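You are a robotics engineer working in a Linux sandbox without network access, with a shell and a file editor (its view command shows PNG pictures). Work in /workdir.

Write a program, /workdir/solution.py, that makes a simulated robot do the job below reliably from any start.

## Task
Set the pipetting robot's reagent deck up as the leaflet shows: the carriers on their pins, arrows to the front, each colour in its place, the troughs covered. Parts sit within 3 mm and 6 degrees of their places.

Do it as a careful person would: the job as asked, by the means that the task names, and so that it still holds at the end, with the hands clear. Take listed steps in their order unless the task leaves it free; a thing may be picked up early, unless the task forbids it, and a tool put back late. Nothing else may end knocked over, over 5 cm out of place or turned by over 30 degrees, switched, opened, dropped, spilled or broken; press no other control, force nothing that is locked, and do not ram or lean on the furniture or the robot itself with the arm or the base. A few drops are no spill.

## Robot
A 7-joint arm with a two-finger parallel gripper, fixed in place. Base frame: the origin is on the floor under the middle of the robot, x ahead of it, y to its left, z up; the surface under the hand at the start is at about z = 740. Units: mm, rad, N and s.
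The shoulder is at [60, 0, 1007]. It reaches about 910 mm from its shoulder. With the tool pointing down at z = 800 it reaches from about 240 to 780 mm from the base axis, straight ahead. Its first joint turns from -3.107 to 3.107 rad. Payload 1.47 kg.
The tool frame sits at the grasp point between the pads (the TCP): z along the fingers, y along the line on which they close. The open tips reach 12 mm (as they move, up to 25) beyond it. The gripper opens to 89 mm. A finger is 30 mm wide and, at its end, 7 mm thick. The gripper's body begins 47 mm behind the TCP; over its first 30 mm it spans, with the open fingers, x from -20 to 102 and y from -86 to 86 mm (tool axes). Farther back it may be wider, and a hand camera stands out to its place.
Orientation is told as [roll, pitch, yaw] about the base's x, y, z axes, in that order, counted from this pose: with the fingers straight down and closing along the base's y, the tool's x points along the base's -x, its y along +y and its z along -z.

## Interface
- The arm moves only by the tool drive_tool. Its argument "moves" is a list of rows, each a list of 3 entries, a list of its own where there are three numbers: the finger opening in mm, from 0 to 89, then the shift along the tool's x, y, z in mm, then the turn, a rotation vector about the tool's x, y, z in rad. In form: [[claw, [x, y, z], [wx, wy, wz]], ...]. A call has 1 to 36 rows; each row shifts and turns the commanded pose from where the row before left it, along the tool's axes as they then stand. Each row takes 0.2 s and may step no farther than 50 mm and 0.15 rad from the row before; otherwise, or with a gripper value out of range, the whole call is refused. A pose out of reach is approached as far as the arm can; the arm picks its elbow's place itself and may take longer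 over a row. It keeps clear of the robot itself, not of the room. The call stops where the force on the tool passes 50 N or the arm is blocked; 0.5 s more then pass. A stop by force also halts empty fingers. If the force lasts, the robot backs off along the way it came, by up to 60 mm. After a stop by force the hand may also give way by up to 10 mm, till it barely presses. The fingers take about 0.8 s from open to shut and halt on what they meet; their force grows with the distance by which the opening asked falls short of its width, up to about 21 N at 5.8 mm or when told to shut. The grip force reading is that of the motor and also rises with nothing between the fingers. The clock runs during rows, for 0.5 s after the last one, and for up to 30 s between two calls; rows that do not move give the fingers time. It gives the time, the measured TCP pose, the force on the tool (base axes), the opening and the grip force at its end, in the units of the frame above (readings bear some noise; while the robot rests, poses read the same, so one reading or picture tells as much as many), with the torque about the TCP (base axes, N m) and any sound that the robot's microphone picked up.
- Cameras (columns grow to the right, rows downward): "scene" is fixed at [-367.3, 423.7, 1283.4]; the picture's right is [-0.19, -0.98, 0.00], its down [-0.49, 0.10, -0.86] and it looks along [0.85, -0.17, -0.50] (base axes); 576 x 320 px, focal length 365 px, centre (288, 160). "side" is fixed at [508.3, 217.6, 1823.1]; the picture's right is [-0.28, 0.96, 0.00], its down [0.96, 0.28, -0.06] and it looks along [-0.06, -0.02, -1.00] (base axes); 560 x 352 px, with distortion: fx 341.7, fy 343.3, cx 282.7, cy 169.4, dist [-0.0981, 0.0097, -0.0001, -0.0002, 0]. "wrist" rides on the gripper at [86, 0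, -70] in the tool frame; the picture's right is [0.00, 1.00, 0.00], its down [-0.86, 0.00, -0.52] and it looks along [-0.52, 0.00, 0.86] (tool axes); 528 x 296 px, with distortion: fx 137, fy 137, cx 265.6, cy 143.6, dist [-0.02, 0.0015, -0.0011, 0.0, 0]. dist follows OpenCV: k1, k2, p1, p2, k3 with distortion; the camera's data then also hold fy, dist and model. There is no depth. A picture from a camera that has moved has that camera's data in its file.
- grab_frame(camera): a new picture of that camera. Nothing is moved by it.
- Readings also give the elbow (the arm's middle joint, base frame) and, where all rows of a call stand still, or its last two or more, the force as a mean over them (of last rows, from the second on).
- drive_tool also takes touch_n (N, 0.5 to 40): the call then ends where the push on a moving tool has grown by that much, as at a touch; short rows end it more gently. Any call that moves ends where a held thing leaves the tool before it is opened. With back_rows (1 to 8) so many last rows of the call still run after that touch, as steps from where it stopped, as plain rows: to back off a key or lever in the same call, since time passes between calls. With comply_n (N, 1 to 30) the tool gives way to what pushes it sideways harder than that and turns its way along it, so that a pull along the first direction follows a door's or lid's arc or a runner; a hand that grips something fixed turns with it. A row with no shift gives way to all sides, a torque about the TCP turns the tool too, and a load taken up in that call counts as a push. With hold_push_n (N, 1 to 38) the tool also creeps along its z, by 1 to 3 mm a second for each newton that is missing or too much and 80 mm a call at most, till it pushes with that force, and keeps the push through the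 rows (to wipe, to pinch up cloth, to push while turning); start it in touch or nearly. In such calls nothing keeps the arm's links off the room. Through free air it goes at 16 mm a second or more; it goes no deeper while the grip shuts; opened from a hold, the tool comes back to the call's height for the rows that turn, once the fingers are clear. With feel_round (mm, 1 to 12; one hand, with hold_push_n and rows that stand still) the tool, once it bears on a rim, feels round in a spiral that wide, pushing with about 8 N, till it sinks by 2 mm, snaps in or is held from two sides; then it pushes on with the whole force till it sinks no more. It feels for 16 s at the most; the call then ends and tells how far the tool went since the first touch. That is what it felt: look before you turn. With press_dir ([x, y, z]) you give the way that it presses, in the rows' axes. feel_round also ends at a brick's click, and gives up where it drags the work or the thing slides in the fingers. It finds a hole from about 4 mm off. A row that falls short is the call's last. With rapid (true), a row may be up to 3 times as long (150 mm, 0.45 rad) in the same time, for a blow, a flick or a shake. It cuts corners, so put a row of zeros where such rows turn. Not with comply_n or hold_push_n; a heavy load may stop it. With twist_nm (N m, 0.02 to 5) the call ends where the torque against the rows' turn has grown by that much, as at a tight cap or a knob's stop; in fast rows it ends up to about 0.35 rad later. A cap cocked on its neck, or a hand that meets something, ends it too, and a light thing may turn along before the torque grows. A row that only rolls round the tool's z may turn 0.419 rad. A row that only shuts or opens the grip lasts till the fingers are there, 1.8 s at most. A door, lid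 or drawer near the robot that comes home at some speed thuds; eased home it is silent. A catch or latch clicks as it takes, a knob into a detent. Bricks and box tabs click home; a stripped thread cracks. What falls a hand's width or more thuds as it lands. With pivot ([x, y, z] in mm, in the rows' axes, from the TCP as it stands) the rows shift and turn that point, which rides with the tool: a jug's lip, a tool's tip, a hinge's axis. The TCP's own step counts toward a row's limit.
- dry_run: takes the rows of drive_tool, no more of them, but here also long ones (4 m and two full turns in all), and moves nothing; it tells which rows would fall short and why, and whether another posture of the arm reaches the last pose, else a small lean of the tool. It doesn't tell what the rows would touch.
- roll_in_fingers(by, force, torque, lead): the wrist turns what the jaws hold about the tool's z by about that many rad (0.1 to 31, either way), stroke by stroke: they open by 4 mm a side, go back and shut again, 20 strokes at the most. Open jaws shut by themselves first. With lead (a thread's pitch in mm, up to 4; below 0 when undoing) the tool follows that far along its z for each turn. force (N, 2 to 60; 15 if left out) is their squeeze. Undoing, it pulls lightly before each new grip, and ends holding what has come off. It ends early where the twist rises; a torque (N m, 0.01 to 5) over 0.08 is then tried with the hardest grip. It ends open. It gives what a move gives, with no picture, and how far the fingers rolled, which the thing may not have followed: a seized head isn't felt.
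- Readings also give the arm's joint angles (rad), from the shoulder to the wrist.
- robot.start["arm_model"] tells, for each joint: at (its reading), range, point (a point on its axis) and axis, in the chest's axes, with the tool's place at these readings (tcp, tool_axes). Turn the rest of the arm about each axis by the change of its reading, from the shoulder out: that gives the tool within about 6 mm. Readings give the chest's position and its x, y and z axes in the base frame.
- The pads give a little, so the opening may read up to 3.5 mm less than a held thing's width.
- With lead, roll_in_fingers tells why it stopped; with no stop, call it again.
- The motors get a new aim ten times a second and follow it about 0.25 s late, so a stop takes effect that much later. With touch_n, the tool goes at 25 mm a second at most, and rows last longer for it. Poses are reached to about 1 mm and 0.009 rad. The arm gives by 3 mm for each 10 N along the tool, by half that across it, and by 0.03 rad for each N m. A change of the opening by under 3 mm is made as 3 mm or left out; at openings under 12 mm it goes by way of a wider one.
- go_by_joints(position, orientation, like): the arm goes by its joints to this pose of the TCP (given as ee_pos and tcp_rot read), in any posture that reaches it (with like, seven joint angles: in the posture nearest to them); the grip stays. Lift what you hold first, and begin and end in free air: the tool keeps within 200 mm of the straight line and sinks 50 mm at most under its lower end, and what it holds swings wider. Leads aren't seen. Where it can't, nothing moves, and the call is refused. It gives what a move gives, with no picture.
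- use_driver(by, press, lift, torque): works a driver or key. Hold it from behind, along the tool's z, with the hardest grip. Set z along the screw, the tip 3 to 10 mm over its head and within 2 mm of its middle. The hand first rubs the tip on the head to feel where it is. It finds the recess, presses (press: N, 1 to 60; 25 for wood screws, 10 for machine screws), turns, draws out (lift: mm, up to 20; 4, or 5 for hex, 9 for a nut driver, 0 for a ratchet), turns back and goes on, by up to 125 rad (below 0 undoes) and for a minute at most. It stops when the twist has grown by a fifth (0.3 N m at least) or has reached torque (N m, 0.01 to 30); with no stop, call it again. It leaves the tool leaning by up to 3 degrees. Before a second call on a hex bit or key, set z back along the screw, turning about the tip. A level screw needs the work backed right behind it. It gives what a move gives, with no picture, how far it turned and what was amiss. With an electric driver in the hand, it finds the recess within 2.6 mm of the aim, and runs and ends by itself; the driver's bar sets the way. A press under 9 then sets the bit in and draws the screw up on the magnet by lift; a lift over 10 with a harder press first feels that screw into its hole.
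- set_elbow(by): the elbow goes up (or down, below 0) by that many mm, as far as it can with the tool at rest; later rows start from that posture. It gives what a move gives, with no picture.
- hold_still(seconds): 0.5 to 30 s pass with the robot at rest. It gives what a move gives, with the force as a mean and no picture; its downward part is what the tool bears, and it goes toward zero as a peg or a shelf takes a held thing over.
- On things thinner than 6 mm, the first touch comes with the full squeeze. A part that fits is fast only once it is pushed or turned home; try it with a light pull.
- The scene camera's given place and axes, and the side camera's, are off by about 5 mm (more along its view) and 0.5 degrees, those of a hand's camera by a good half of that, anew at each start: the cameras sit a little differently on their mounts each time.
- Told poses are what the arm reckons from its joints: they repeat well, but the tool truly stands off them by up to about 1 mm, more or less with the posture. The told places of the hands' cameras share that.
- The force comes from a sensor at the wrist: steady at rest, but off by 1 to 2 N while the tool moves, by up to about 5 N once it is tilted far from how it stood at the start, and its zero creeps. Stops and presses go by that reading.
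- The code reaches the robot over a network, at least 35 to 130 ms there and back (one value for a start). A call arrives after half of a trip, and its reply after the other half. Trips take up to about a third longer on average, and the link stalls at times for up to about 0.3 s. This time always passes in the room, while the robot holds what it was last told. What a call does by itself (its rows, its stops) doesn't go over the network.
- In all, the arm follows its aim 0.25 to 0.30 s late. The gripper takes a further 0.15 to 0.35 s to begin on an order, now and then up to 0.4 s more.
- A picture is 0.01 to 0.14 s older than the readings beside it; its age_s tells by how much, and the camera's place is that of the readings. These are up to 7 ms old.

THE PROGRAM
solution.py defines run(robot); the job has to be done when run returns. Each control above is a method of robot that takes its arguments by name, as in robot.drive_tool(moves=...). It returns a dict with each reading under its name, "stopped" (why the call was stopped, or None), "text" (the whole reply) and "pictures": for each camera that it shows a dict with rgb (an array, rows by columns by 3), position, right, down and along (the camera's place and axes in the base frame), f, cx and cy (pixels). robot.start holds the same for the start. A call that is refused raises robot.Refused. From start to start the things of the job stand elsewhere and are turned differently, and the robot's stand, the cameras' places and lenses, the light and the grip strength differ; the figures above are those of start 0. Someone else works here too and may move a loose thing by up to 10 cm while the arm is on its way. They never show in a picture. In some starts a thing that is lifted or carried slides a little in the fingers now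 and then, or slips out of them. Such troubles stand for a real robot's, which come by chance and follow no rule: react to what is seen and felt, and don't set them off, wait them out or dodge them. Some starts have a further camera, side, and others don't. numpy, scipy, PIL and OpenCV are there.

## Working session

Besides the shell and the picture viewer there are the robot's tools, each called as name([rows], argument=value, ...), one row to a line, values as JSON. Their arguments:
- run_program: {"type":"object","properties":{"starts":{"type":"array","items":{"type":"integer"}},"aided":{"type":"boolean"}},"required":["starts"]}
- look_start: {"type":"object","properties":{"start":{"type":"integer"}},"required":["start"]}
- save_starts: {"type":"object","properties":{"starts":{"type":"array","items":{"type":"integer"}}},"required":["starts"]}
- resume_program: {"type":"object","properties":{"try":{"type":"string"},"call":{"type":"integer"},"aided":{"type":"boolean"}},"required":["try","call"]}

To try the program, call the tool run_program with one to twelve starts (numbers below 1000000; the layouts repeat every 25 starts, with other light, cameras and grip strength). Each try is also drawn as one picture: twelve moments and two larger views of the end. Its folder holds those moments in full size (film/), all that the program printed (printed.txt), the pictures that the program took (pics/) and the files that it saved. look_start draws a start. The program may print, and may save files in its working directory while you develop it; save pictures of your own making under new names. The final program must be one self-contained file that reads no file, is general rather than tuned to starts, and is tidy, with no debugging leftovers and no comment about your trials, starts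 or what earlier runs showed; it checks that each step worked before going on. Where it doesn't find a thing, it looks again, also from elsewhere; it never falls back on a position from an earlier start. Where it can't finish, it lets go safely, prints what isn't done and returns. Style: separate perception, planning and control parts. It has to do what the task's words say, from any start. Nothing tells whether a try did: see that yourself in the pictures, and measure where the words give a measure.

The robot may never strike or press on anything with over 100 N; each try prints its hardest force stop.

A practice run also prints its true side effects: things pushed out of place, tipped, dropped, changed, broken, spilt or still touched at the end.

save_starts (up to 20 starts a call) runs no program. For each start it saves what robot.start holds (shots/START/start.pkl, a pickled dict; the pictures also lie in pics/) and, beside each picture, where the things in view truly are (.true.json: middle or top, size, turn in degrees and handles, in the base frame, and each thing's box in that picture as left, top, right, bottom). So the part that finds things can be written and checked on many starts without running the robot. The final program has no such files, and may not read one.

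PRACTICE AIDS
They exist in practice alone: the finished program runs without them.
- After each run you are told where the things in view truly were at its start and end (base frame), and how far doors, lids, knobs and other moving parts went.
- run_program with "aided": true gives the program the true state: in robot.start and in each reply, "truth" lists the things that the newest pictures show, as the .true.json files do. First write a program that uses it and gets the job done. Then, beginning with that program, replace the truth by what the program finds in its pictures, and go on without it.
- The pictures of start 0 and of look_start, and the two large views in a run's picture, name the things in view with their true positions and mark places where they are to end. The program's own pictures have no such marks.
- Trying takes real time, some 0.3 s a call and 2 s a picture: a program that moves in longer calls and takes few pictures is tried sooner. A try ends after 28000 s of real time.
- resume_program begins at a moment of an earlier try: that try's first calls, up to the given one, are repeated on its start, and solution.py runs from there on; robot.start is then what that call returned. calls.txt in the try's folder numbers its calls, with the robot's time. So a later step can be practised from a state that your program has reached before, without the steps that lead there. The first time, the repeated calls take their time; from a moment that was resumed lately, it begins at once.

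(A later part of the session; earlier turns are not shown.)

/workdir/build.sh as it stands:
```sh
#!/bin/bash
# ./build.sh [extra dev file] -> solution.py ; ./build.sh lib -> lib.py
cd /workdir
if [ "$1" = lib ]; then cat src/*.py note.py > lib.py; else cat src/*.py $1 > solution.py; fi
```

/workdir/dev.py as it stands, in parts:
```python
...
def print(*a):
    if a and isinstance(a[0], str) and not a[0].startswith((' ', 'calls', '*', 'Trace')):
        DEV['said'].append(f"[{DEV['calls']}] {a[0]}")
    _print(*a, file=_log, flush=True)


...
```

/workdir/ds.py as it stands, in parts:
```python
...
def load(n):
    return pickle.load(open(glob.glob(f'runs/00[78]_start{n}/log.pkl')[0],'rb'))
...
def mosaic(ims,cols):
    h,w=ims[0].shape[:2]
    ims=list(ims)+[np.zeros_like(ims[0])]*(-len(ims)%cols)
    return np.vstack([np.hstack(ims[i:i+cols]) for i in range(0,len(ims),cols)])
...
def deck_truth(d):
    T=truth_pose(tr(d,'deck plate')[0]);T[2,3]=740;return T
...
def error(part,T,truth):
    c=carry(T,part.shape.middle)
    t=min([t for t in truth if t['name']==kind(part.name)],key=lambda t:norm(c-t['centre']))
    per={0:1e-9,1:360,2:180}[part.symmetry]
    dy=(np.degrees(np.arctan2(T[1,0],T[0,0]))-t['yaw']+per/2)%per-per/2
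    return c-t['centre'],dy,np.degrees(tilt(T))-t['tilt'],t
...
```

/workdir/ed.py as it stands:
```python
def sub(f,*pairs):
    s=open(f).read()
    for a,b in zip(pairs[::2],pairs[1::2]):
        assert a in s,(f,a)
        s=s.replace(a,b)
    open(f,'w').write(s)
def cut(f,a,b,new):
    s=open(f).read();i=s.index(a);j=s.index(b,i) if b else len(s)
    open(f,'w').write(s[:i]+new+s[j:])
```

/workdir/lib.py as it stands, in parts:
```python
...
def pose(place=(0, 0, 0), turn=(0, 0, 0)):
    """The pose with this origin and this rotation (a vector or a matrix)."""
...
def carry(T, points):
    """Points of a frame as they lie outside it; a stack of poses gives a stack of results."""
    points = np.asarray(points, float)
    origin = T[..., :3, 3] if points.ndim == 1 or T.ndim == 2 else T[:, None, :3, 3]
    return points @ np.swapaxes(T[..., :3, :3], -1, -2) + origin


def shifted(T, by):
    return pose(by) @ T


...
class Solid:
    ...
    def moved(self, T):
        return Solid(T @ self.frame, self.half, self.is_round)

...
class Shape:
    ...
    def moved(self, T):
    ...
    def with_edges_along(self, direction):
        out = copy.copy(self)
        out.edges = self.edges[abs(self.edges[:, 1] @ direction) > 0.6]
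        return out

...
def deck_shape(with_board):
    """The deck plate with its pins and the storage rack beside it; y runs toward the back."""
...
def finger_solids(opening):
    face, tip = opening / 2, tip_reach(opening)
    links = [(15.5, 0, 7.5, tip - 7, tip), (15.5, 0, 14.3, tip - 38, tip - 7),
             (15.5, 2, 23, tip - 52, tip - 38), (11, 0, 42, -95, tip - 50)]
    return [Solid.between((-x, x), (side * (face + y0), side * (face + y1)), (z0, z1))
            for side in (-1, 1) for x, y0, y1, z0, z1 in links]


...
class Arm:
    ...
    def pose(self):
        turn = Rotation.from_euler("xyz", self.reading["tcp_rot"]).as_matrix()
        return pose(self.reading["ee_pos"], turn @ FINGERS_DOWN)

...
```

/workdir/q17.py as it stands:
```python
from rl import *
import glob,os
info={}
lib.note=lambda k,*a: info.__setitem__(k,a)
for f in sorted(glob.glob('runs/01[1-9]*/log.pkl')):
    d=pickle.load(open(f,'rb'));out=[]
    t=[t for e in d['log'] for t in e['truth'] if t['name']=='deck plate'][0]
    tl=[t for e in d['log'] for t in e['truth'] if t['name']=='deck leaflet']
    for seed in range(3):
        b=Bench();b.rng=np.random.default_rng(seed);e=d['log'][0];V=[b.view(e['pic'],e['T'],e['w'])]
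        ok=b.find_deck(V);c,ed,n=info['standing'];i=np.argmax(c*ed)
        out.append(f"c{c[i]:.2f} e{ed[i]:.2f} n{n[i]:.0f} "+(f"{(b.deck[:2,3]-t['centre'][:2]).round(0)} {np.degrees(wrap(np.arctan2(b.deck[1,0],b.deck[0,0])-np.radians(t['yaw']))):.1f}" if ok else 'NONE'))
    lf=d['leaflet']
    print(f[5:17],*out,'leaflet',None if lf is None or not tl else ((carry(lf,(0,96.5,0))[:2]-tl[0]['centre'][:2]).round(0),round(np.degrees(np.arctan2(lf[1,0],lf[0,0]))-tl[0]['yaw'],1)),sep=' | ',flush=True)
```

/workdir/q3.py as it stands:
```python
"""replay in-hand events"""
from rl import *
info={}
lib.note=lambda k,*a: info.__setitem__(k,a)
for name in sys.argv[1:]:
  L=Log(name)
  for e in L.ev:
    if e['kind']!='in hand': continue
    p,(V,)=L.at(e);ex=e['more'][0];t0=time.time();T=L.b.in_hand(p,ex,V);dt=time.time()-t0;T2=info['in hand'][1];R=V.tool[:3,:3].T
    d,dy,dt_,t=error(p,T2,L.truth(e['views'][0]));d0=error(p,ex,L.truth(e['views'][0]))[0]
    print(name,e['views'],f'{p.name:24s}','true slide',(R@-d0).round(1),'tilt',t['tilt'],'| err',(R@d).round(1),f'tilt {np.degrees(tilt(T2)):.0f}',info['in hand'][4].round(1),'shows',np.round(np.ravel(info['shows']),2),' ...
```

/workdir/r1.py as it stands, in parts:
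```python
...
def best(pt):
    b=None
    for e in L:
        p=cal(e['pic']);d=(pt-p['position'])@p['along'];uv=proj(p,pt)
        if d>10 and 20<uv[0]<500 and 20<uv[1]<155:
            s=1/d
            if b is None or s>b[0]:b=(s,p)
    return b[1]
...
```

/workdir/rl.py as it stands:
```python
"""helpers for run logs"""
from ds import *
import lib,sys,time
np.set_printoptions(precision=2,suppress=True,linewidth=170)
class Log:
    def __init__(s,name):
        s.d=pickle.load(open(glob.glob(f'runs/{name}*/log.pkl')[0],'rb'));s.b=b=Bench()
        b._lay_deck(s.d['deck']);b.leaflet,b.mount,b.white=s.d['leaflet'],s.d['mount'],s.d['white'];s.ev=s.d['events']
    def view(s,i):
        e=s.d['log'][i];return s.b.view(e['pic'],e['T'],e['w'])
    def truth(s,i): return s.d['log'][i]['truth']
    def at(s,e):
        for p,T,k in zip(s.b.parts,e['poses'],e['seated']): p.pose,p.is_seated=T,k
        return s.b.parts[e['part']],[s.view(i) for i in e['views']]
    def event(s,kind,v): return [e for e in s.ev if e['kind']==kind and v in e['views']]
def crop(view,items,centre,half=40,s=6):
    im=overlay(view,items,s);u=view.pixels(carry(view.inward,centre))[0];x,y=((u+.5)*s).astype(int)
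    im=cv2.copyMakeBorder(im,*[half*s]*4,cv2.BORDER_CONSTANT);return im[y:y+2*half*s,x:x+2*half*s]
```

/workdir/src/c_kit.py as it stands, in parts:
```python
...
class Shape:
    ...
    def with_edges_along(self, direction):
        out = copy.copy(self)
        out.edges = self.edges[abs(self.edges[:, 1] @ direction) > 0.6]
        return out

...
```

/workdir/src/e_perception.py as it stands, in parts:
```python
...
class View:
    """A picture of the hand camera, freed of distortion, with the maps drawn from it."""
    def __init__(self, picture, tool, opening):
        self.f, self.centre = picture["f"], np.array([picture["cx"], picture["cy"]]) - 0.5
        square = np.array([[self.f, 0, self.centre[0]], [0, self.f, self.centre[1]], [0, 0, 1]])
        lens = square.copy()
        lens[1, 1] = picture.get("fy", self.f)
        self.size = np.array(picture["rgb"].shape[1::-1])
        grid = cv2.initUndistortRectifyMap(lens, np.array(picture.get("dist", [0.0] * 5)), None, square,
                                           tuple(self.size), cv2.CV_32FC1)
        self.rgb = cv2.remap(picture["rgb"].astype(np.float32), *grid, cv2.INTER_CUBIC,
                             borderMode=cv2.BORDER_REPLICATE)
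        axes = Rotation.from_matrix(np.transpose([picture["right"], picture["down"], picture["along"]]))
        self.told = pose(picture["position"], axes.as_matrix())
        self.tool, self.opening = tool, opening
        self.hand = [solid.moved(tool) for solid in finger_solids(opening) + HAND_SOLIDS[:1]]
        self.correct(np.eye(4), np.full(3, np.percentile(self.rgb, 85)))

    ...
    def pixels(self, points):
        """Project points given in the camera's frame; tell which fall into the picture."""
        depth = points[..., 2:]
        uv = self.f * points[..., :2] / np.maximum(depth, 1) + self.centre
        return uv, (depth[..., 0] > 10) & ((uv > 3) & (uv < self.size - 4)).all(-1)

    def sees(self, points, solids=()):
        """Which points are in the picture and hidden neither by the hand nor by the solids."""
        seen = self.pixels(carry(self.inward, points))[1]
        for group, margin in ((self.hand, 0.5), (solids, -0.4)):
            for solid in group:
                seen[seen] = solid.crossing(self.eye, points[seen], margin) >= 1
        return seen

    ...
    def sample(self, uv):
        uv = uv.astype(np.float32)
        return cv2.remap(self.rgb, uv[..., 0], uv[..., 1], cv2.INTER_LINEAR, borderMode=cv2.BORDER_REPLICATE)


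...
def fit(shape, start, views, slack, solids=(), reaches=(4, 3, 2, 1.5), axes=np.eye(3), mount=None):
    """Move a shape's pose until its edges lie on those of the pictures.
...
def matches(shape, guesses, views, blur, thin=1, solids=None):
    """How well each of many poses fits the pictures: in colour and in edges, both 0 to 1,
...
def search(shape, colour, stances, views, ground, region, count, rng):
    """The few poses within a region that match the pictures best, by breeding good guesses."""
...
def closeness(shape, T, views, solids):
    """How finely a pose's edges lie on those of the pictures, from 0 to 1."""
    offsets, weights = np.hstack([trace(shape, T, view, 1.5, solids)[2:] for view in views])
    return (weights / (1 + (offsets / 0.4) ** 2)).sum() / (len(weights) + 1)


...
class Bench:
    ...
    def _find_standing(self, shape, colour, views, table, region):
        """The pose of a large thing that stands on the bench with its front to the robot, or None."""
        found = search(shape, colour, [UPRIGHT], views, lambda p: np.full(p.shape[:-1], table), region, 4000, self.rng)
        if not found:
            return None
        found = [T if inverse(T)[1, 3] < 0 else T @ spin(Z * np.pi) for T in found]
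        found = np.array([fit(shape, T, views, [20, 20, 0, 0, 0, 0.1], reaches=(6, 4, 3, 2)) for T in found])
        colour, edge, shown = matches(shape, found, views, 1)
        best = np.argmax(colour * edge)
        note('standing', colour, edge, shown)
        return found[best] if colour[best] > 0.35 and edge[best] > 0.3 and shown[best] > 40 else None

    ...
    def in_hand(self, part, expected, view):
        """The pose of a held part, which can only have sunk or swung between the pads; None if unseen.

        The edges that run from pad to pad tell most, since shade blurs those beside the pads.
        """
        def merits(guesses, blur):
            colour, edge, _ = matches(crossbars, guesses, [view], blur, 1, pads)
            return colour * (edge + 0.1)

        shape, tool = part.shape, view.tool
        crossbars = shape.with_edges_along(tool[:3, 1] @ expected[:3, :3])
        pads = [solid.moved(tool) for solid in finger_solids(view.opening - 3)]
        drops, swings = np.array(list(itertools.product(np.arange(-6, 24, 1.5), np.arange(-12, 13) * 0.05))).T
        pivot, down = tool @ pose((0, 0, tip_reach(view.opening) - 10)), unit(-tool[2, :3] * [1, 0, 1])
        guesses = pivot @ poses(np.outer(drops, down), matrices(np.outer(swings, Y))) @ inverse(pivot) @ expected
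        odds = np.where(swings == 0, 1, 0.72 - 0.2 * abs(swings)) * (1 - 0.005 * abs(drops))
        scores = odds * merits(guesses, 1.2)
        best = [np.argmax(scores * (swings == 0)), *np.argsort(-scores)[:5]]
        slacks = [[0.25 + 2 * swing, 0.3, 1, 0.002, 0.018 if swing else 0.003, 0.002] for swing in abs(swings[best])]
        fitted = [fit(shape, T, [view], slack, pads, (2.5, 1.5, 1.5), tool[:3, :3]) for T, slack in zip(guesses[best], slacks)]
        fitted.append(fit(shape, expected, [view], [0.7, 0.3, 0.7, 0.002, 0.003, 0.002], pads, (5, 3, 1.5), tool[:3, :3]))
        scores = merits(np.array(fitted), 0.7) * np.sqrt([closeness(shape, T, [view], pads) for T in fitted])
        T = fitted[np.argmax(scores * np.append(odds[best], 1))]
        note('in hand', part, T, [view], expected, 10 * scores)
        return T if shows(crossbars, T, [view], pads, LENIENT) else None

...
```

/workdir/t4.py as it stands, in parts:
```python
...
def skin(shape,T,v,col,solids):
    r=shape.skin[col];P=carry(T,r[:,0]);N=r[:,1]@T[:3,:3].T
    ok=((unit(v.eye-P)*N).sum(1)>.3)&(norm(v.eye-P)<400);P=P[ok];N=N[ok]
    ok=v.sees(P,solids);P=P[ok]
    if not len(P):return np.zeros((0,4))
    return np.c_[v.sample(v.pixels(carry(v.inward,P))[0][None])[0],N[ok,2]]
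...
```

```bash
cd /workdir && export OMP_NUM_THREADS=1 OPENBLAS_NUM_THREADS=1 && cat > c3.py <<'E'
import re,numpy as np,sys
E=[]
for b in open(sys.argv[1] if len(sys.argv)>1 else '/workdir/o3_after.txt'):
    g=np.array(re.search(r'err \[(.*?)\]',b).group(1).split(),float);t=[int(x) for x in re.findall(r'tilt (\d+)',b)]
    if t[0]>160: continue
    E.append(g)
    if abs(g).max()>2 or abs(t[0]-t[1])>2 or 'NONE' in b: print(b[9:].rstrip()[:170])
print(len(E),np.sqrt((np.array(E)**2).mean(0)),np.median(abs(np.array(E)),0))
E
cat > r3.sh <<'E'
python q3.py 011_start203 011_start205 011_start221 012_start200 012_start206 012_start217 013_start202 > /tmp/a.txt &
python q3.py 013_start209 013_start223 013_start226 014_start251 014_start204 014_start207 014_start211 012_start201 > /tmp/b.txt; wait
cat /tmp/a.txt /tmp/b.txt > o3_after.txt; python c3.py
E
time bash r3.sh
python - <<'E'
from ed import *
sub('src/e_perception.py','odds = np.where(swings == 0, 1, 0.72 - 0.2 * abs(swings)) * (1 - 0.005 * abs(drops))','odds = np.where(swings == 0, 1, 0.8 / (1 + (swings / 0.3) ** 2)) * (1 - 0.005 * abs(drops))',
'''            colour, edge, _ = matches(crossbars, guesses, [view], blur, 1, pads)
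            return colour * (edge + 0.1)''','''            colour, edge, shown = matches(crossbars, guesses, [view], blur, 1, pads)
            return colour * (edge + 0.1) * np.sqrt(shown / 20)''')
E
./build.sh lib; bash r3.sh
```

```text
221 [114] tip rack                 true slide [ 2.  -0.4  1.1] tilt 11 | err [-2.   0.5 -0.7] tilt 0 [1.1 1.4 1.5 1.3 1.4 1.5 1.1] shows [ 0.66  0.19 18.  ]  0.2s
221 [115] tip rack                 true slide [ 1.8 -1.1  1.3] tilt 11 | err [-1.8  1.2 -0.9] tilt 0 [1.1 1.4 1.4 1.4 1.3 1.3 1.1] shows [ 0.66  0.19 18.  ]  0.2s
221 [116] tip rack                 true slide [ 1.9 -0.4  1.8] tilt 11 | err [-1.6  0.6 -1.6] tilt 0 [1.1 1.5 1.5 1.5 1.5 1.6 1.1] shows [ 0.66  0.19 18.  ]  0.2s
221 [117] tip rack                 true slide [ 1.3 -0.4  1.8] tilt 11 | err [-2.6  0.4  3. ] tilt 5 [1.  1.5 1.6 1.5 1.5 1.4 1. ] shows [ 0.71  0.34 18.  ]  0.2s
217 [116] tip rack                 true slide [-4.4  0.7  3.6] tilt 0 | err [ 2.7 -0.9 -2.1] tilt 0 [0.9 0.9 1.3 0.9 1.  0.8 1.3] shows [ 0.56  0.38 23.  ]  0.1s
223 [103] tip rack                 true slide [-0.6 -0.1  4.1] tilt 8 | err [ 0.6  0.2 -9. ] tilt 0 [1.1 1.1 0.9 1.1 1.1 1.  0.4] shows [ 0.65  0.17 18.  ]  0.2s
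204 [93] blue vial                true slide [-0.  -0.1 -1.5] tilt 1 | err [-2.1  0.2 -3.6] tilt 15 [1.  1.9 1.  1.5 1.7 1.2 1.2] shows [ 0.8   0.26 17.  ]  0.1s
204 [94] blue vial                true slide [ 2.8 -0.3  4.2] tilt 15 | err [-2.8  0.3 -4.2] tilt 0 [2.2 2.2 1.9 2.  2.  1.1 2.1] shows [ 0.8   0.28 17.  ]  0.1s
204 [95] blue vial                true slide [ 1.4 -0.1  2.9] tilt 9 | err [-1.4  0.2 -3. ] tilt 0 [2.  2.  1.9 1.8 1.2 1.7 1.9] shows [ 0.8   0.31 17.  ]  0.1s
201 [19] trough carrier           true slide [-0.7  3.9  6.2] tilt 1 | err [ 0.4 -3.9 -5.7] tilt 0 [1.1 1.1 1.  1.  1.  1.  1.2] shows [ 0.68  0.17 34.  ]  0.2s
201 [31] vial carrier             true slide [-2.   0.4  0.7] tilt 0 | err [ 2.1 -0.6 -0.9] tilt 0 [4.2 4.2 2.5 4.1 2.4 1.  4.2] shows [ 0.83  0.55 18.  ]  0.1s
201 [38] tip carrier              true slide [2.4 0.4 2.5] tilt 2 | err [-2.4  0.   0.7] tilt 2 [3.2 3.2 3.4 2.6 3.  5.6 3.3] shows [ 0.87  0.63 55.  ]  0.2s
201 [45] white trough             true slide [ 3.8  0.2 -0.5] tilt 0 | err [-3.   0.3  0.7] tilt 0 [3.5 3.5 3.4 3.2 2.4 3.5 4.1] shows [ 0.9   0.48 26.  ]  0.1s
201 [52] brown trough             true slide [ 3.4  0.5 -1.8] tilt 1 | err [-3.4 -0.1  2.3] tilt 0 [3.  3.  3.3 2.  1.9 3.5 2.9] shows [ 0.78  0.5  26.  ]  0.1s
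201 [62] lid of the white trough  true slide [ 2.9 -0.6 -2.4] tilt 1 | err [-2.9  0.7  1.4] tilt 0 [3.2 3.2 3.  3.1 2.6 2.7 3. ] shows [ 0.81  0.39 26.  ]  0.1s
201 [83] yellow vial              true slide [ 1.8 -0.4 -0.9] tilt 1 | err [-2.2  0.4  0.7] tilt 0 [1.8 1.8 1.8 1.9 1.9 1.2 1.9] shows [ 0.81  0.33 20.  ]  0.1s
201 [99] green vial               true slide [-2.9  2.7 -2.9] tilt 90 | err [ 2.  -2.7  1.8] tilt 90 [0.8 0.8 0.7 0.6 0.8 1.1 1.5] shows [ 0.64  0.32 16.  ]  0.2s
201 [193] tip rack                 true slide [1.7 0.  0.9] tilt 1 | err [-2.3  0.2 -0.2] tilt 0 [1.4 1.4 1.6 1.6 1.1 1.4 1.9] shows [ 0.69  0.37 18.  ]  0.2s
210 [0.90409123 0.57163092 1.21233737] [0.5 0.3 0.6]
221 [114] tip rack                 true slide [ 2.  -0.4  1.1] tilt 11 | err [-2.   0.5 -0.7] tilt 0 [1.2 1.7 1.6 1.7 1.6 1.5 1.2] shows [ 0.66  0.19 18.  ]  0.2s
221 [115] tip rack                 true slide [ 1.8 -1.1  1.3] tilt 11 | err [-1.8  1.2 -0.9] tilt 0 [1.3 1.6 1.5 1.5 1.3 1.2 1.2] shows [ 0.66  0.19 18.  ]  0.2s
221 [116] tip rack                 true slide [ 1.9 -0.4  1.8] tilt 11 | err [-1.6  0.6 -1.6] tilt 0 [1.3 1.7 1.8 1.6 1.7 1.7 1.3] shows [ 0.66  0.19 18.  ]  0.2s
221 [117] tip rack                 true slide [ 1.3 -0.4  1.8] tilt 11 | err [-2.6  0.4  3. ] tilt 5 [1.2 1.8 1.7 1.6 1.8 1.7 1.2] shows [ 0.71  0.34 18.  ]  0.2s
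217 [116] tip rack                 true slide [-4.4  0.7  3.6] tilt 0 | err [ 2.7 -0.9 -2.1] tilt 0 [1.  1.  1.3 1.  1.1 0.9 1.4] shows [ 0.56  0.38 23.  ]  0.2s
223 [103] tip rack                 true slide [-0.6 -0.1  4.1] tilt 8 | err [ 0.6  0.2 -9. ] tilt 0 [1.3 1.3 1.1 1.2 1.3 1.2 0.4] shows [ 0.65  0.17 18.  ]  0.1s
204 [94] blue vial                true slide [ 2.8 -0.3  4.2] tilt 15 | err [-2.8  0.3 -4.2] tilt 0 [2.2 2.2 1.9 2.  2.  1.1 2.1] shows [ 0.8   0.28 17.  ]  0.2s
204 [95] blue vial                true slide [ 1.4 -0.1  2.9] tilt 9 | err [-1.4  0.2 -3. ] tilt 0 [2.  2.  1.9 1.8 1.2 1.7 1.9] shows [ 0.8   0.31 17.  ]  0.1s
201 [19] trough carrier           true slide [-0.7  3.9  6.2] tilt 1 | err [ 0.4 -3.9 -5.7] tilt 0 [1.5 1.5 1.3 1.3 1.3 1.2 1.5] shows [ 0.68  0.17 34.  ]  0.2s
201 [31] vial carrier             true slide [-2.   0.4  0.7] tilt 0 | err [ 2.1 -0.6 -0.9] tilt 0 [4.1 4.1 4.  2.4 2.7 3.1 4.1] shows [ 0.83  0.55 18.  ]  0.2s
201 [38] tip carrier              true slide [2.4 0.4 2.5] tilt 2 | err [-2.4  0.   0.6] tilt 2 [5.2 5.2 5.7 4.4 9.2 9.3 5.4] shows [ 0.87  0.63 55.  ]  0.2s
201 [45] white trough             true slide [ 3.8  0.2 -0.5] tilt 0 | err [-3.   0.3  0.7] tilt 0 [4.  4.  3.9 3.6 4.  4.  4.7] shows [ 0.9   0.48 26.  ]  0.1s
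201 [52] brown trough             true slide [ 3.4  0.5 -1.8] tilt 1 | err [-3.4 -0.1  2.3] tilt 0 [3.5 3.5 3.7 2.3 4.  2.1 3.3] shows [ 0.78  0.5  26.  ]  0.1s
201 [62] lid of the white trough  true slide [ 2.9 -0.6 -2.4] tilt 1 | err [-2.9  0.7  1.4] tilt 0 [3.6 3.6 3.4 3.5 3.  3.5 3.4] shows [ 0.81  0.39 26.  ]  0.2s
201 [83] yellow vial              true slide [ 1.8 -0.4 -0.9] tilt 1 | err [-2.2  0.4  0.7] tilt 0 [1.9 1.9 1.9 2.1 2.  1.3 2. ] shows [ 0.81  0.33 20.  ]  0.2s
201 [99] green vial               true slide [-2.9  2.7 -2.9] tilt 90 | err [ 2.  -2.7  1.8] tilt 90 [0.7 0.7 0.6 0.5 1.7 0.7 1.4] shows [ 0.64  0.32 16.  ]  0.2s
201 [193] tip rack                 true slide [1.7 0.  0.9] tilt 1 | err [-2.3  0.2 -0.2] tilt 0 [1.6 1.6 1.8 1.8 1.6 1.2 2.1] shows [ 0.69  0.37 18.  ]  0.2s
210 [0.89830528 0.57071384 1.18681246] [0.5 0.3 0.6]
real	0m25.157s
user	0m42.169s
sys	0m0.891s
```

```bash
cd /workdir && export OMP_NUM_THREADS=1 OPENBLAS_NUM_THREADS=1 && cat > q18.py <<'E'
from rl import *
info={}
lib.note=lambda k,*a: info.__setitem__(k,a)
ims=[]
for n,v in (('011_start221',114),('013_start223',103),('014_start211',103),('014_start251',118)):
    L=Log(n);b=L.b
    e=L.event('in hand',v)[0];p,V=L.at(e);ex=e['more'][0];b.in_hand(p,ex,V[0]);T=info['in hand'][1];c=carry(ex,p.shape.middle)
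    d,dy,dt,t=error(p,ex,L.truth(v));best=[]
    for s in (-1,1):
        G=pose(t['centre'],V[0].tool[:3,1]*s*np.radians(t['tilt']))@shifted(ex,-c);best.append((closeness(p.shape,G,V,[]),G))
    G=max(best,key=lambda x:x[0])[1];G=fit(p.shape,G,V,[.7,.3,.7,.002,.01,.002],[],(2,1.5),V[0].tool[:3,:3])
    pads=[s.moved(V[0].tool) for s in finger_solids(V[0].opening-3)];cb=p.shape.with_edges_along(V[0].tool[:3,1]@ex[:3,:3])
    for H in (T,G): print(n,np.ravel(matches(cb,H[None],V,.7,1,pads)),np.ravel(matches(p.shape,H[None],V,.7,1,pads)),round(closeness(p.shape,H,V,pads),2))
    sh=copy.copy(p.shape);sh.edges=np.vstack([sh.edges,sh.details])
    ims+=[crop(V[0],[(sh,T)],c,55,5),crop(V[0],[(sh,G)],c,55,5)]
cv2.imwrite('v/a.png',mosaic(ims[::2]+ims[1::2],4))
E
python q18.py
```

```text
011_start221 [ 0.66  0.2  26.  ] [ 0.66  0.22 52.  ] 0.31
011_start221 [ 0.52 -0.06 26.  ] [ 0.52  0.   51.  ] 0.3
013_start223 [ 0.65  0.21 26.  ] [ 0.65  0.19 50.  ] 0.3
013_start223 [ 0.68  0.17 26.  ] [ 0.68  0.35 51.  ] 0.69
014_start211 [ 0.68  0.32 26.  ] [ 0.68  0.4  50.  ] 0.62
014_start211 [ 0.68  0.31 26.  ] [ 0.68  0.39 50.  ] 0.63
014_start251 [ 0.71  0.29 26.  ] [ 0.71  0.26 50.  ] 0.42
014_start251 [ 0.71  0.29 26.  ] [ 0.71  0.27 48.  ] 0.4
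```

View /workdir/v/a.png

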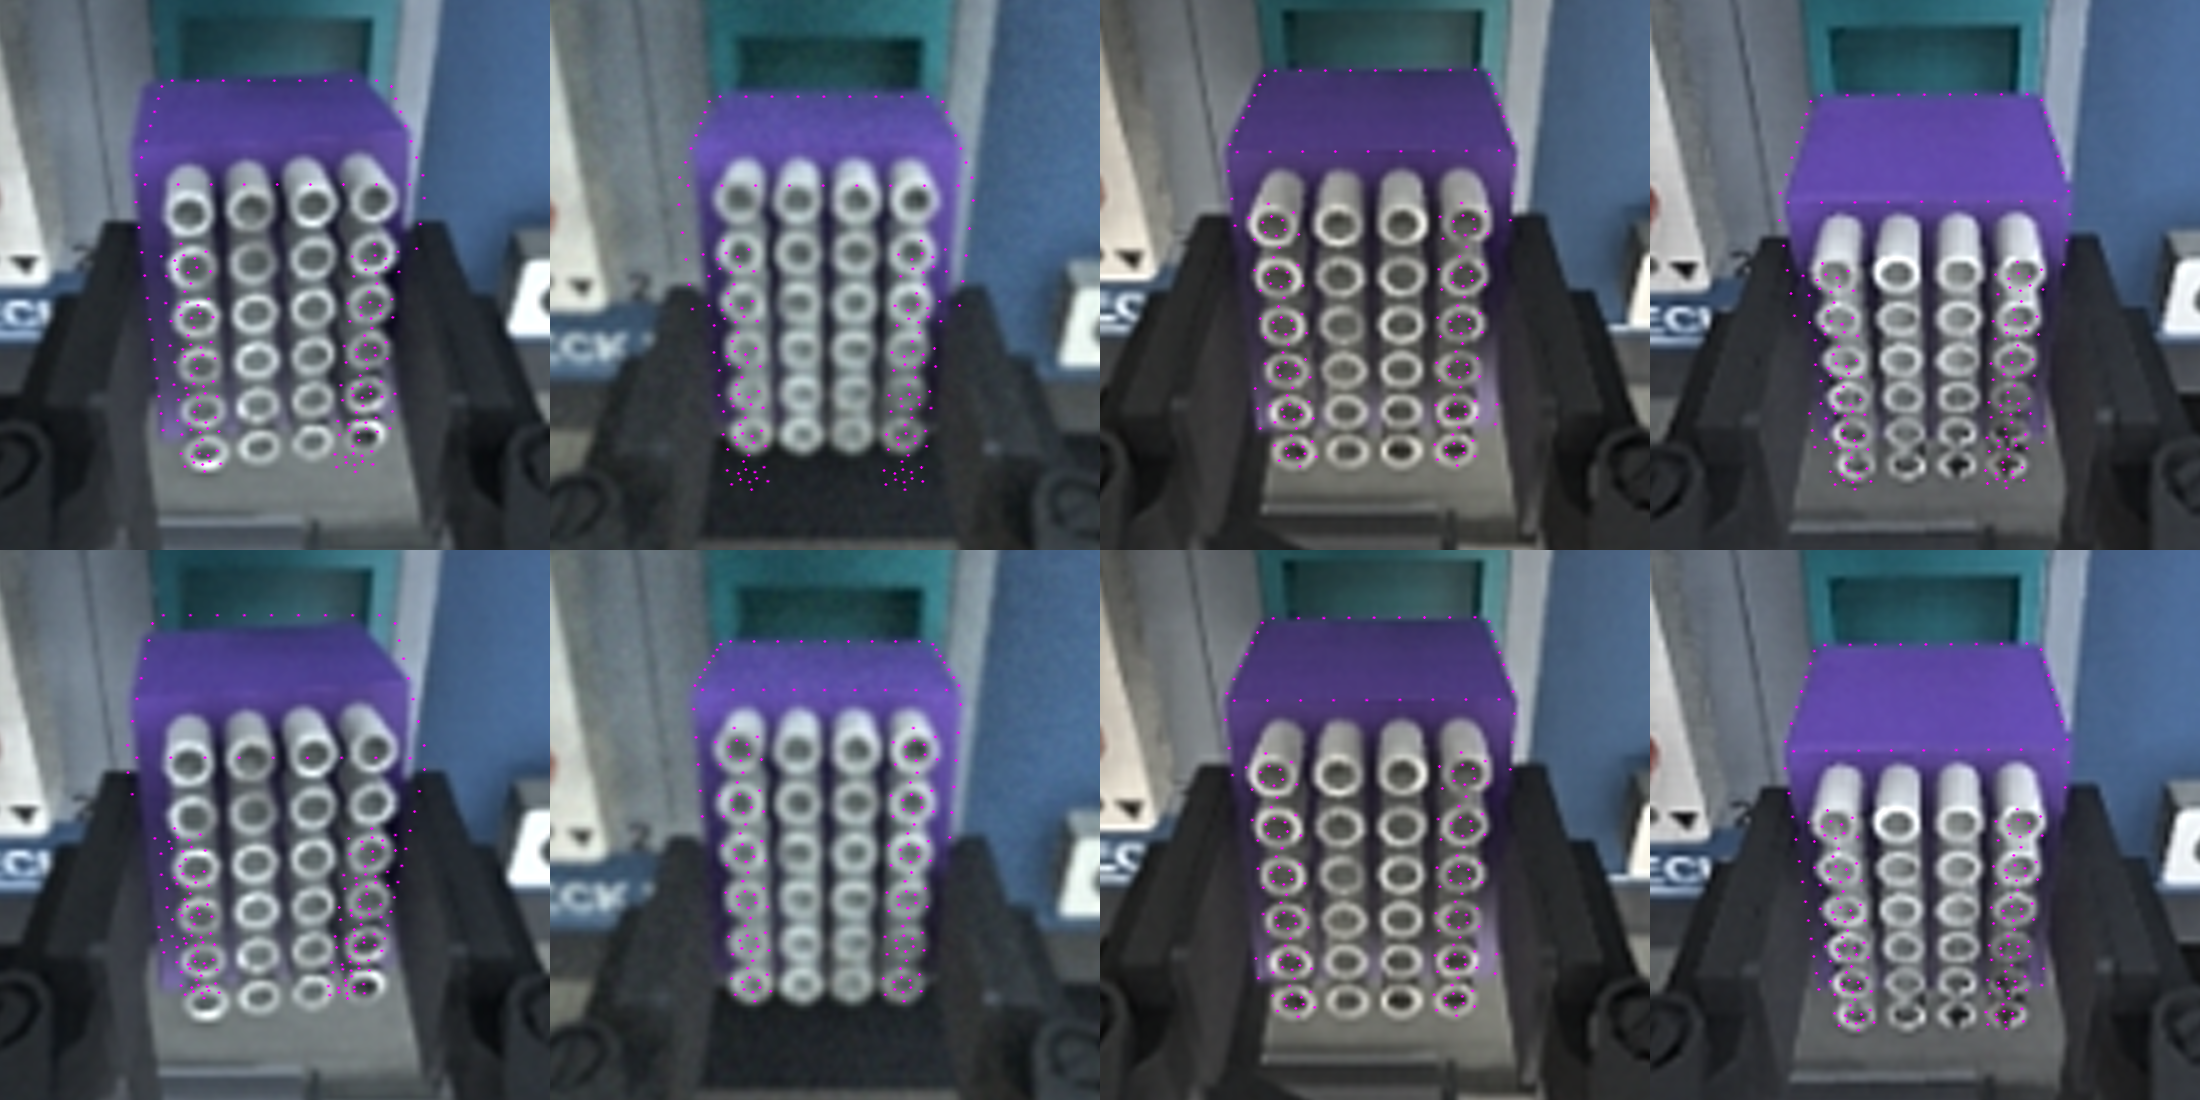

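```bash
cd /workdir && export OMP_NUM_THREADS=1 OPENBLAS_NUM_THREADS=1 && sed -i 's/    if t\[0\]>160: continue/    if t[0]>160 or "start201" in b or "start221 [11" in b: continue/; s/>2 or abs(t/>1.8 or abs(t/' c3.py && python c3.py && cp src/e_perception.py /tmp/e0.py && cp src/c_kit.py /tmp/c0.py && python - <<'E'
from ed import *
sub('src/e_perception.py','best = [np.argmax(scores * (swings == 0)), *np.argsort(-scores)[:5]]','best = [np.argmax(scores * (swings == swing)) for swing in np.unique(swings)] + [*np.argsort(-scores)[:5]]')
E
./build.sh lib; bash r3.sh | cut -c1-90; python - <<'E'
from ed import *
sub('src/c_kit.py','''        out.edges = self.edges[abs(self.edges[:, 1] @ direction) > 0.6]''','''        edges = np.vstack([self.edges, self.details])
        out.edges = edges[abs(edges[:, 1] @ direction) > 0.6]''')
E
./build.sh lib; bash r3.sh | cut -c1-90
```

```text
205 [103] green vial               true slide [-0.1 -0.3 -2.4] tilt 1 | err [-0.7  0.2  2. ] tilt 0 [1.6 1.6 1.6 1.5 1.5 1.4 1.6] shows [ 0.55  0.38 20.  ]  0.2s
217 [116] tip rack                 true slide [-4.4  0.7  3.6] tilt 0 | err [ 2.7 -0.9 -2.1] tilt 0 [1.  1.  1.3 1.  1.1 0.9 1.4] shows [ 0.56  0.38 23.  ]  0.2s
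223 [96] used tip cup             true slide [-0.   0.6 -0.1] tilt 3 | err [ 0.1 -0.4  1.9] tilt 3 [1.4 1.4 2.6 2.  2.2 1.7 1.4] shows [ 0.69  0.47 21.  ]  0.2s
223 [103] tip rack                 true slide [-0.6 -0.1  4.1] tilt 8 | err [ 0.6  0.2 -9. ] tilt 0 [1.3 1.3 1.1 1.2 1.3 1.2 0.4] shows [ 0.65  0.17 18.  ]  0.1s
251 [118] tip rack                 true slide [-0.7  0.  -1.8] tilt 0 | err [ 0.7  0.4 -1.9] tilt 0 [2.  2.  2.  1.2 1.9 1.3 1.9] shows [ 0.71  0.4  18.  ]  0.2s
204 [94] blue vial                true slide [ 2.8 -0.3  4.2] tilt 15 | err [-2.8  0.3 -4.2] tilt 0 [2.2 2.2 1.9 2.  2.  1.1 2.1] shows [ 0.8   0.28 17.  ]  0.2s
204 [95] blue vial                true slide [ 1.4 -0.1  2.9] tilt 9 | err [-1.4  0.2 -3. ] tilt 0 [2.  2.  1.9 1.8 1.2 1.7 1.9] shows [ 0.8   0.31 17.  ]  0.1s
204 [109] tip rack                 true slide [ 0.8 -0.6 -0.4] tilt 0 | err [-0.8  0.6 -1.9] tilt 0 [2.2 2.2 2.  1.2 2.  2.5 2. ] shows [ 0.8   0.51 18.  ]  0.2s
192 [0.67842495 0.44901513 1.11153985] [0.4 0.3 0.6]
205 [103] green vial               true slide [-0.1 -0.3 -2.4] tilt 1 | err [-0.7  0.2  2.
217 [116] tip rack                 true slide [-4.4  0.7  3.6] tilt 0 | err [ 2.7 -0.9 -2.
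223 [96] used tip cup             true slide [-0.   0.6 -0.1] tilt 3 | err [ 0.1 -0.4  1.9
223 [103] tip rack                 true slide [-0.6 -0.1  4.1] tilt 8 | err [ 0.6  0.2 -9.
251 [118] tip rack                 true slide [-0.7  0.  -1.8] tilt 0 | err [ 0.7  0.4 -1.
204 [94] blue vial                true slide [ 2.8 -0.3  4.2] tilt 15 | err [-2.8  0.3 -4.
204 [95] blue vial                true slide [ 1.4 -0.1  2.9] tilt 9 | err [-1.4  0.2 -3. 
204 [109] tip rack                 true slide [ 0.8 -0.6 -0.4] tilt 0 | err [-0.8  0.6 -1.
207 [40] white trough             true slide [-0.1 -0.2 -1.3] tilt 0 | err [1.  0.2 1.2] t
192 [0.67761838 0.44918908 1.11341255] [0.4 0.3 0.6]
205 [103] green vial               true slide [-0.1 -0.3 -2.4] tilt 1 | err [-0.7  0.2  2.
217 [116] tip rack                 true slide [-4.4  0.7  3.6] tilt 0 | err [ 2.7 -0.9 -2.
223 [96] used tip cup             true slide [-0.   0.6 -0.1] tilt 3 | err [ 0.1 -0.4  1.9
204 [94] blue vial                true slide [ 2.8 -0.3  4.2] tilt 15 | err [-2.8  0.3 -4.
204 [95] blue vial                true slide [ 1.4 -0.1  2.9] tilt 9 | err [-1.4  0.2 -3. 
207 [40] white trough             true slide [-0.1 -0.2 -1.3] tilt 0 | err [1.  0.2 1.2] t
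192 [0.67233269 0.45248158 0.89285357] [0.4 0.3 0.6]
```

```bash
cd /workdir && export OMP_NUM_THREADS=1 OPENBLAS_NUM_THREADS=1 && cp /tmp/e0.py src/e_perception.py && ./build.sh lib; bash r3.sh | cut -c1-90; grep "tip rack" o3_after.txt | cut -c10-190; cat > q19.py <<'E'
from rl import *
import glob
for f in sorted(glob.glob('runs/01[1-9]*/log.pkl'))+sorted(glob.glob('runs/008*/log.pkl')):
    d=pickle.load(open(f,'rb'));e=d['log'][0];v=View(e['pic'],e['T'],e['w'])
    tt=[t for x in d['log'] for t in x.get('truth',[])]+list(d.get('truth',[]));D=deck_truth(dict(truth=tt));sh=deck_shape(True);out=[]
    for c in ('plate','board'):
        r=sh.skin[c];P=carry(D,r[r[:,1,2]>.9,0]);P=P[v.sees(P)]
        if not len(P): continue
        rgb=np.median(v.sample(v.pixels(carry(v.inward,P))[0][None])[0],0)/v.white;tot=rgb.sum()+.15
        out.append(f"{c} {(rgb[0]-rgb[1])/tot:.3f} {(rgb[2]-rgb[1])/tot:.3f} {np.log(tot/3):.2f}")
    print(f[5:17],*out,v.white[0])
E
python q19.py
```

```text
205 [103] green vial               true slide [-0.1 -0.3 -2.4] tilt 1 | err [-0.7  0.2  2.
217 [116] tip rack                 true slide [-4.4  0.7  3.6] tilt 0 | err [ 2.7 -0.9 -2.
223 [96] used tip cup             true slide [-0.   0.6 -0.1] tilt 3 | err [ 0.1 -0.4  1.9
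204 [94] blue vial                true slide [ 2.8 -0.3  4.2] tilt 15 | err [-2.8  0.3 -4.
204 [95] blue vial                true slide [ 1.4 -0.1  2.9] tilt 9 | err [-1.4  0.2 -3. 
192 [0.6731456  0.45230889 0.89051717] [0.4 0.3 0.6]
203 [107] tip rack                 true slide [-1.1  0.4  0. ] tilt 1 | err [ 0.4 -0.2 -0.1] tilt 0 [3.3 3.3 2.4 3.4 3.  3.1 3.7] shows [ 0.71  0.26 83.  ]  0.2s
205 [128] tip rack                 true slide [ 1.4  0.4 -0.2] tilt 0 | err [-0.5  0.5  0.5] tilt 0 [3.6 3.6 3.4 2.  1.7 3.3 4. ] shows [ 0.68  0.24 83.  ]  0.2s
221 [114] tip rack                 true slide [ 2.  -0.4  1.1] tilt 11 | err [-2.   0.3  1.4] tilt 0 [1.9 1.9 1.8 2.1 2.1 1.6 1.8] shows [ 0.68  0.13 83.  ] NONE 0.2s
221 [115] tip rack                 true slide [ 1.8 -1.1  1.3] tilt 11 | err [-1.8  1.2 -0.9] tilt 0 [2.  2.  2.1 1.6 2.3 1.7 2. ] shows [ 0.66  0.15 83.  ] NONE 0.2s
221 [116] tip rack                 true slide [ 1.9 -0.4  1.8] tilt 11 | err [-1.8  0.6 -1.4] tilt 0 [1.7 1.7 1.9 1.4 2.1 1.9 1.9] shows [ 0.66  0.12 83.  ] NONE 0.2s
221 [117] tip rack                 true slide [ 1.3 -0.4  1.8] tilt 11 | err [-1.4  0.4  0.5] tilt 0 [2.  2.  1.8 2.3 2.  1.6 1.8] shows [ 0.68  0.13 83.  ] NONE 0.2s
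221 [122] tip rack                 true slide [-0.3 -0.1  4.5] tilt 1 | err [ 0.1 -0.5 -0.6] tilt 0 [4.  4.  2.6 4.  4.2 2.2 2.7] shows [ 0.71  0.25 83.  ]  0.2s
200 [103] tip rack                 true slide [ 1.1 -0.2  1.4] tilt 0 | err [-0.7  0.4 -0.2] tilt 0 [3.5 3.5 3.5 4.  2.2 4.2 3.5] shows [ 0.64  0.23 83.  ]  0.2s
206 [111] tip rack                 true slide [1.2 0.3 0.6] tilt 2 | err [-1.1  0.4  1.1] tilt 0 [4.1 4.1 3.2 4.  2.8 3.5 4.1] shows [  0.88   0.21 120.  ]  0.2s
217 [115] tip rack                 true slide [-1.3  0.4  0.3] tilt 1 | err [ 1.  -1.  -0.2] tilt 0 [3.1 3.1 3.3 3.1 2.6 3.2 3. ] shows [  0.57   0.37 119.  ]  0.3s
217 [116] tip rack                 true slide [-4.4  0.7  3.6] tilt 0 | err [ 2.7 -0.9 -2.1] tilt 0 [2.1 2.1 2.8 3.1 2.  2.4 3.2] shows [  0.56   0.37 119.  ]  0.3s
202 [113] tip rack                 true slide [ 0.4  0.2 -0.3] tilt 1 | err [ 0.  -0.2  0.1] tilt 0 [5.7 5.7 5.6 5.8 5.4 5.5 5.7] shows [  0.84   0.35 120.  ]  0.3s
209 [112] tip rack                 true slide [ 0.5  0.  -0.4] tilt 0 | err [-0.8 -0.3  0.4] tilt 0 [4.5 4.5 4.6 2.4 4.8 1.9 4.6] shows [ 0.69  0.35 83.  ]  0.2s
223 [103] tip rack                 true slide [-0.6 -0.1  4.1] tilt 8 | err [-0.3  0.4  1.2] tilt 8 [1.2 2.3 3.3 1.2 3.  1.7 0.8] shows [ 0.7   0.23 83.  ]  0.2s
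226 [145] tip rack                 true slide [ 0.5  0.2 -1. ] tilt 0 | err [-0.5 -0.5  0.6] tilt 0 [2.9 2.9 2.9 2.  3.4 2.4 2.9] shows [ 0.66  0.2  83.  ]  0.2s
251 [118] tip rack                 true slide [-0.7  0.  -1.8] tilt 0 | err [-0.3  0.9  1. ] tilt 0 [2.  2.  1.9 2.5 1.  2.5 3. ] shows [ 0.71  0.19 83.  ]  0.2s
204 [109] tip rack                 true slide [ 0.8 -0.6 -0.4] tilt 0 | err [-1.3  0.5  0.1] tilt 0 [3.2 3.2 2.3 3.2 3.7 2.7 3.2] shows [ 0.72  0.2  83.  ]  0.2s
207 [103] tip rack                 true slide [ 0.1 -0.1 -0.8] tilt 1 | err [-0.4  0.2  0.8] tilt 0 [1.8 1.8 1.8 1.6 1.3 1.1 1.9] shows [ 0.82  0.19 48.  ]  0.2s
211 [103] tip rack                 true slide [ 0.4 -0.9  4.2] tilt 6 | err [-0.8  0.9  0.5] tilt 6 [1.7 4.3 4.6 4.3 1.7 1.9 1.7] shows [ 0.67  0.29 83.  ]  0.2s
201 [193] tip rack                 true slide [1.7 0.  0.9] tilt 1 | err [-2.3  0.2 -0.2] tilt 0 [2.8 2.8 2.4 2.7 1.8 3.  3. ] shows [ 0.69  0.18 83.  ]  0.2s
011_start203 plate -0.014 0.008 0.08 board -0.082 0.073 -0.51 108.74508
011_start205 plate -0.017 0.022 -0.01 board -0.071 0.087 -0.59 135.97748
011_start221 plate -0.032 0.033 -0.18 board -0.082 0.091 -0.69 129.09988
012_start200 plate -0.019 -0.001 -0.22 board -0.074 0.039 -0.78 133.61868
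012_start201 plate -0.027 0.022 0.01 board -0.086 0.090 -0.51 157.39075
012_start206 plate -0.026 0.032 -0.09 board -0.081 0.106 -0.66 121.239204
012_start217 plate -0.033 0.029 -0.09 board -0.094 0.098 -0.57 116.875175
013_start202 plate -0.023 0.009 0.03 board -0.080 0.081 -0.55 118.38826
013_start209 plate -0.009 0.001 0.12 board -0.078 0.068 -0.42 159.90521
013_start223 plate -0.031 0.017 0.06 board -0.090 0.079 -0.51 153.1357
013_start226 plate -0.025 0.008 0.02 board -0.085 0.074 -0.53 118.89895
014_start204 plate -0.024 0.027 0.11 board -0.083 0.096 -0.44 167.78687
014_start207 plate -0.021 0.017 -0.03 board -0.086 0.082 -0.59 104.46467
014_start208 plate -0.044 0.034 -0.06 board -0.099 0.100 -0.52 139.88785
014_start211 plate -0.016 0.010 0.02 board -0.068 0.073 -0.56 154.95686
014_start251 plate -0.026 0.031 0.06 board -0.084 0.107 -0.45 147.90894
008_start100 plate -0.013 0.015 0.09 board -0.071 0.075 -0.50 156.12254
008_start102 plate -0.003 -0.009 0.08 board -0.063 0.060 -0.49 160.38547
008_start104 plate -0.008 0.005 -0.01 board -0.060 0.056 -0.62 148.54921
008_start106 plate -0.021 0.026 -0.10 board -0.071 0.092 -0.64 150.13252
008_start107 plate -0.040 0.026 -0.13 board -0.090 0.085 -0.64 151.82161
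008_start109 plate -0.041 0.029 0.09 board -0.102 0.104 -0.50 135.36371
008_start111 plate -0.037 0.023 0.05 board -0.094 0.083 -0.50 136.55353
008_start112 plate -0.042 0.013 -0.00 board -0.101 0.081 -0.56 127.46142
008_start115 plate -0.009 0.008 0.08 board -0.073 0.079 -0.49 151.77129
008_start116 plate -0.031 0.025 0.06 board -0.095 0.088 -0.58 145.28384
008_start121 plate -0.026 0.017 0.07 board -0.086 0.081 -0.53 137.80934
008_start123 plate -0.037 0.021 -0.07 board -0.091 0.091 -0.62 122.61744
```

```bash
cd /workdir && export OMP_NUM_THREADS=1 OPENBLAS_NUM_THREADS=1 && python - <<'E'
from ed import *
sub('src/e_perception.py','np.full(3, np.percentile(self.rgb, 85))','np.percentile(self.rgb, 85, axis=(0, 1))','region, 4000, self.rng)','region, 8000, self.rng)')
E
./build.sh lib; python q19.py | awk '{print $1,$3,$4,$5,"|",$7,$8,$9}' | paste - - ; python q17.py | cut -c1-125
```

```text
011_start203 -0.017 0.013 0.08 | -0.084 0.078 -0.51	011_start205 -0.017 0.009 -0.00 | -0.072 0.074 -0.58
011_start221 -0.023 0.031 -0.18 | -0.075 0.088 -0.70	012_start200 -0.018 0.030 -0.23 | -0.071 0.071 -0.79
012_start201 -0.011 0.003 0.02 | -0.075 0.068 -0.51	012_start206 -0.012 0.015 -0.09 | -0.071 0.088 -0.66
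012_start217 -0.018 0.022 -0.08 | -0.083 0.090 -0.56	013_start202 -0.013 0.007 0.03 | -0.072 0.078 -0.56
013_start209 -0.015 0.018 0.13 | -0.081 0.087 -0.41	013_start223 -0.020 0.024 0.06 | -0.080 0.086 -0.51
013_start226 -0.005 0.007 0.03 | -0.069 0.071 -0.53	014_start204 -0.018 0.008 0.10 | -0.080 0.075 -0.46
014_start207 -0.013 0.012 -0.03 | -0.080 0.076 -0.60	014_start208 -0.014 0.011 -0.03 | -0.078 0.074 -0.51
014_start211 -0.023 0.012 0.02 | -0.074 0.075 -0.56	014_start251 -0.005 0.004 0.05 | -0.069 0.077 -0.47
008_start100 -0.007 0.012 0.08 | -0.066 0.072 -0.51	008_start102 -0.004 0.004 0.08 | -0.064 0.073 -0.49
008_start104 -0.008 0.006 -0.01 | -0.060 0.057 -0.62	008_start106 -0.015 0.015 -0.10 | -0.067 0.079 -0.64
008_start107 -0.022 0.028 -0.13 | -0.076 0.085 -0.65	008_start109 -0.007 0.008 0.06 | -0.077 0.079 -0.54
008_start111 -0.010 0.006 0.04 | -0.073 0.064 -0.51	008_start112 -0.026 0.017 0.00 | -0.088 0.085 -0.56
008_start115 -0.004 0.004 0.07 | -0.070 0.073 -0.50	008_start116 -0.006 0.017 0.06 | -0.076 0.079 -0.59
008_start121 -0.019 0.021 0.07 | -0.081 0.085 -0.53	008_start123 -0.021 0.014 -0.06 | -0.079 0.082 -0.61
011_start203 | c0.77 e0.56 n251 [ 2. -2.] -0.3 | c0.77 e0.56 n251 [ 2. -2.] -0.3 | c0.77 e0.56 n251 [ 2. -2.] -0.3 | leaflet 
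011_start205 | c0.81 e0.47 n234 [5. 1.] -0.3 | c0.81 e0.47 n234 [5. 1.] -0.3 | c0.81 e0.47 n234 [5. 1.] -0.3 | leaflet | (arr
011_start221 | c0.59 e0.37 n243 [-6.  1.] 0.4 | c0.59 e0.37 n243 [-6.  1.] 0.4 | c0.59 e0.37 n243 [-6.  1.] 0.4 | leaflet | (
012_start200 | c0.63 e0.43 n244 [-2. -3.] 0.0 | c0.63 e0.43 n244 [-2. -3.] 0.0 | c0.63 e0.43 n244 [-2. -3.] 0.0 | leaflet | (
012_start201 | c0.73 e0.37 n280 [-0. -4.] -0.4 | c0.73 e0.37 n280 [ 0. -4.] -0.5 | c0.73 e0.36 n280 [ 0. -4.] -0.5 | leaflet 
012_start206 | c0.85 e0.51 n206 [3. 1.] -0.3 | c0.85 e0.51 n206 [3. 1.] -0.3 | c0.85 e0.51 n206 [3. 1.] -0.3 | leaflet | (arr
012_start217 | c0.69 e0.48 n284 [-5.  2.] -0.0 | c0.69 e0.48 n284 [-5.  2.] -0.0 | c0.69 e0.48 n284 [-5.  2.] -0.0 | leaflet 
013_start202 | c0.79 e0.53 n223 [0. 2.] -0.2 | c0.79 e0.53 n223 [0. 2.] -0.2 | c0.79 e0.53 n223 [0. 2.] -0.2 | leaflet | (arr
013_start209 | c0.78 e0.51 n251 [1. 2.] -0.2 | c0.78 e0.51 n251 [1. 2.] -0.2 | c0.78 e0.51 n251 [1. 2.] -0.2 | leaflet | (arr
013_start223 | c0.71 e0.38 n182 [-3.  0.] -1.0 | c0.71 e0.38 n181 [-3.  0.] -1.0 | c0.71 e0.38 n182 [-3.  0.] -1.0 | leaflet 
013_start226 | c0.68 e0.47 n285 [5. 5.] -0.4 | c0.68 e0.47 n285 [5. 5.] -0.4 | c0.68 e0.47 n285 [5. 5.] -0.4 | leaflet | (arr
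014_start204 | c0.77 e0.50 n278 [ 7. -4.] 0.2 | c0.76 e0.50 n278 [ 7. -4.] 0.2 | c0.77 e0.50 n278 [ 7. -4.] 0.2 | leaflet | (
014_start207 | c0.78 e0.58 n316 [ 1. -1.] 0.3 | c0.78 e0.58 n316 [ 1. -1.] 0.3 | c0.78 e0.58 n316 [ 1. -1.] 0.3 | leaflet | (
014_start208 | c0.71 e0.48 n289 [0. 1.] 0.2 | c0.71 e0.48 n289 [0. 1.] 0.2 | c0.71 e0.48 n289 [0. 1.] 0.2 | leaflet | None
014_start211 | c0.74 e0.52 n287 [-5.  2.] -0.3 | c0.74 e0.52 n287 [-5.  2.] -0.2 | c0.74 e0.52 n287 [-5.  2.] -0.2 | leaflet 
014_start251 | c0.76 e0.51 n252 [-4.  4.] 0.4 | c0.76 e0.51 n252 [-4.  4.] 0.4 | c0.76 e0.51 n252 [-4.  4.] 0.4 | leaflet | (
```

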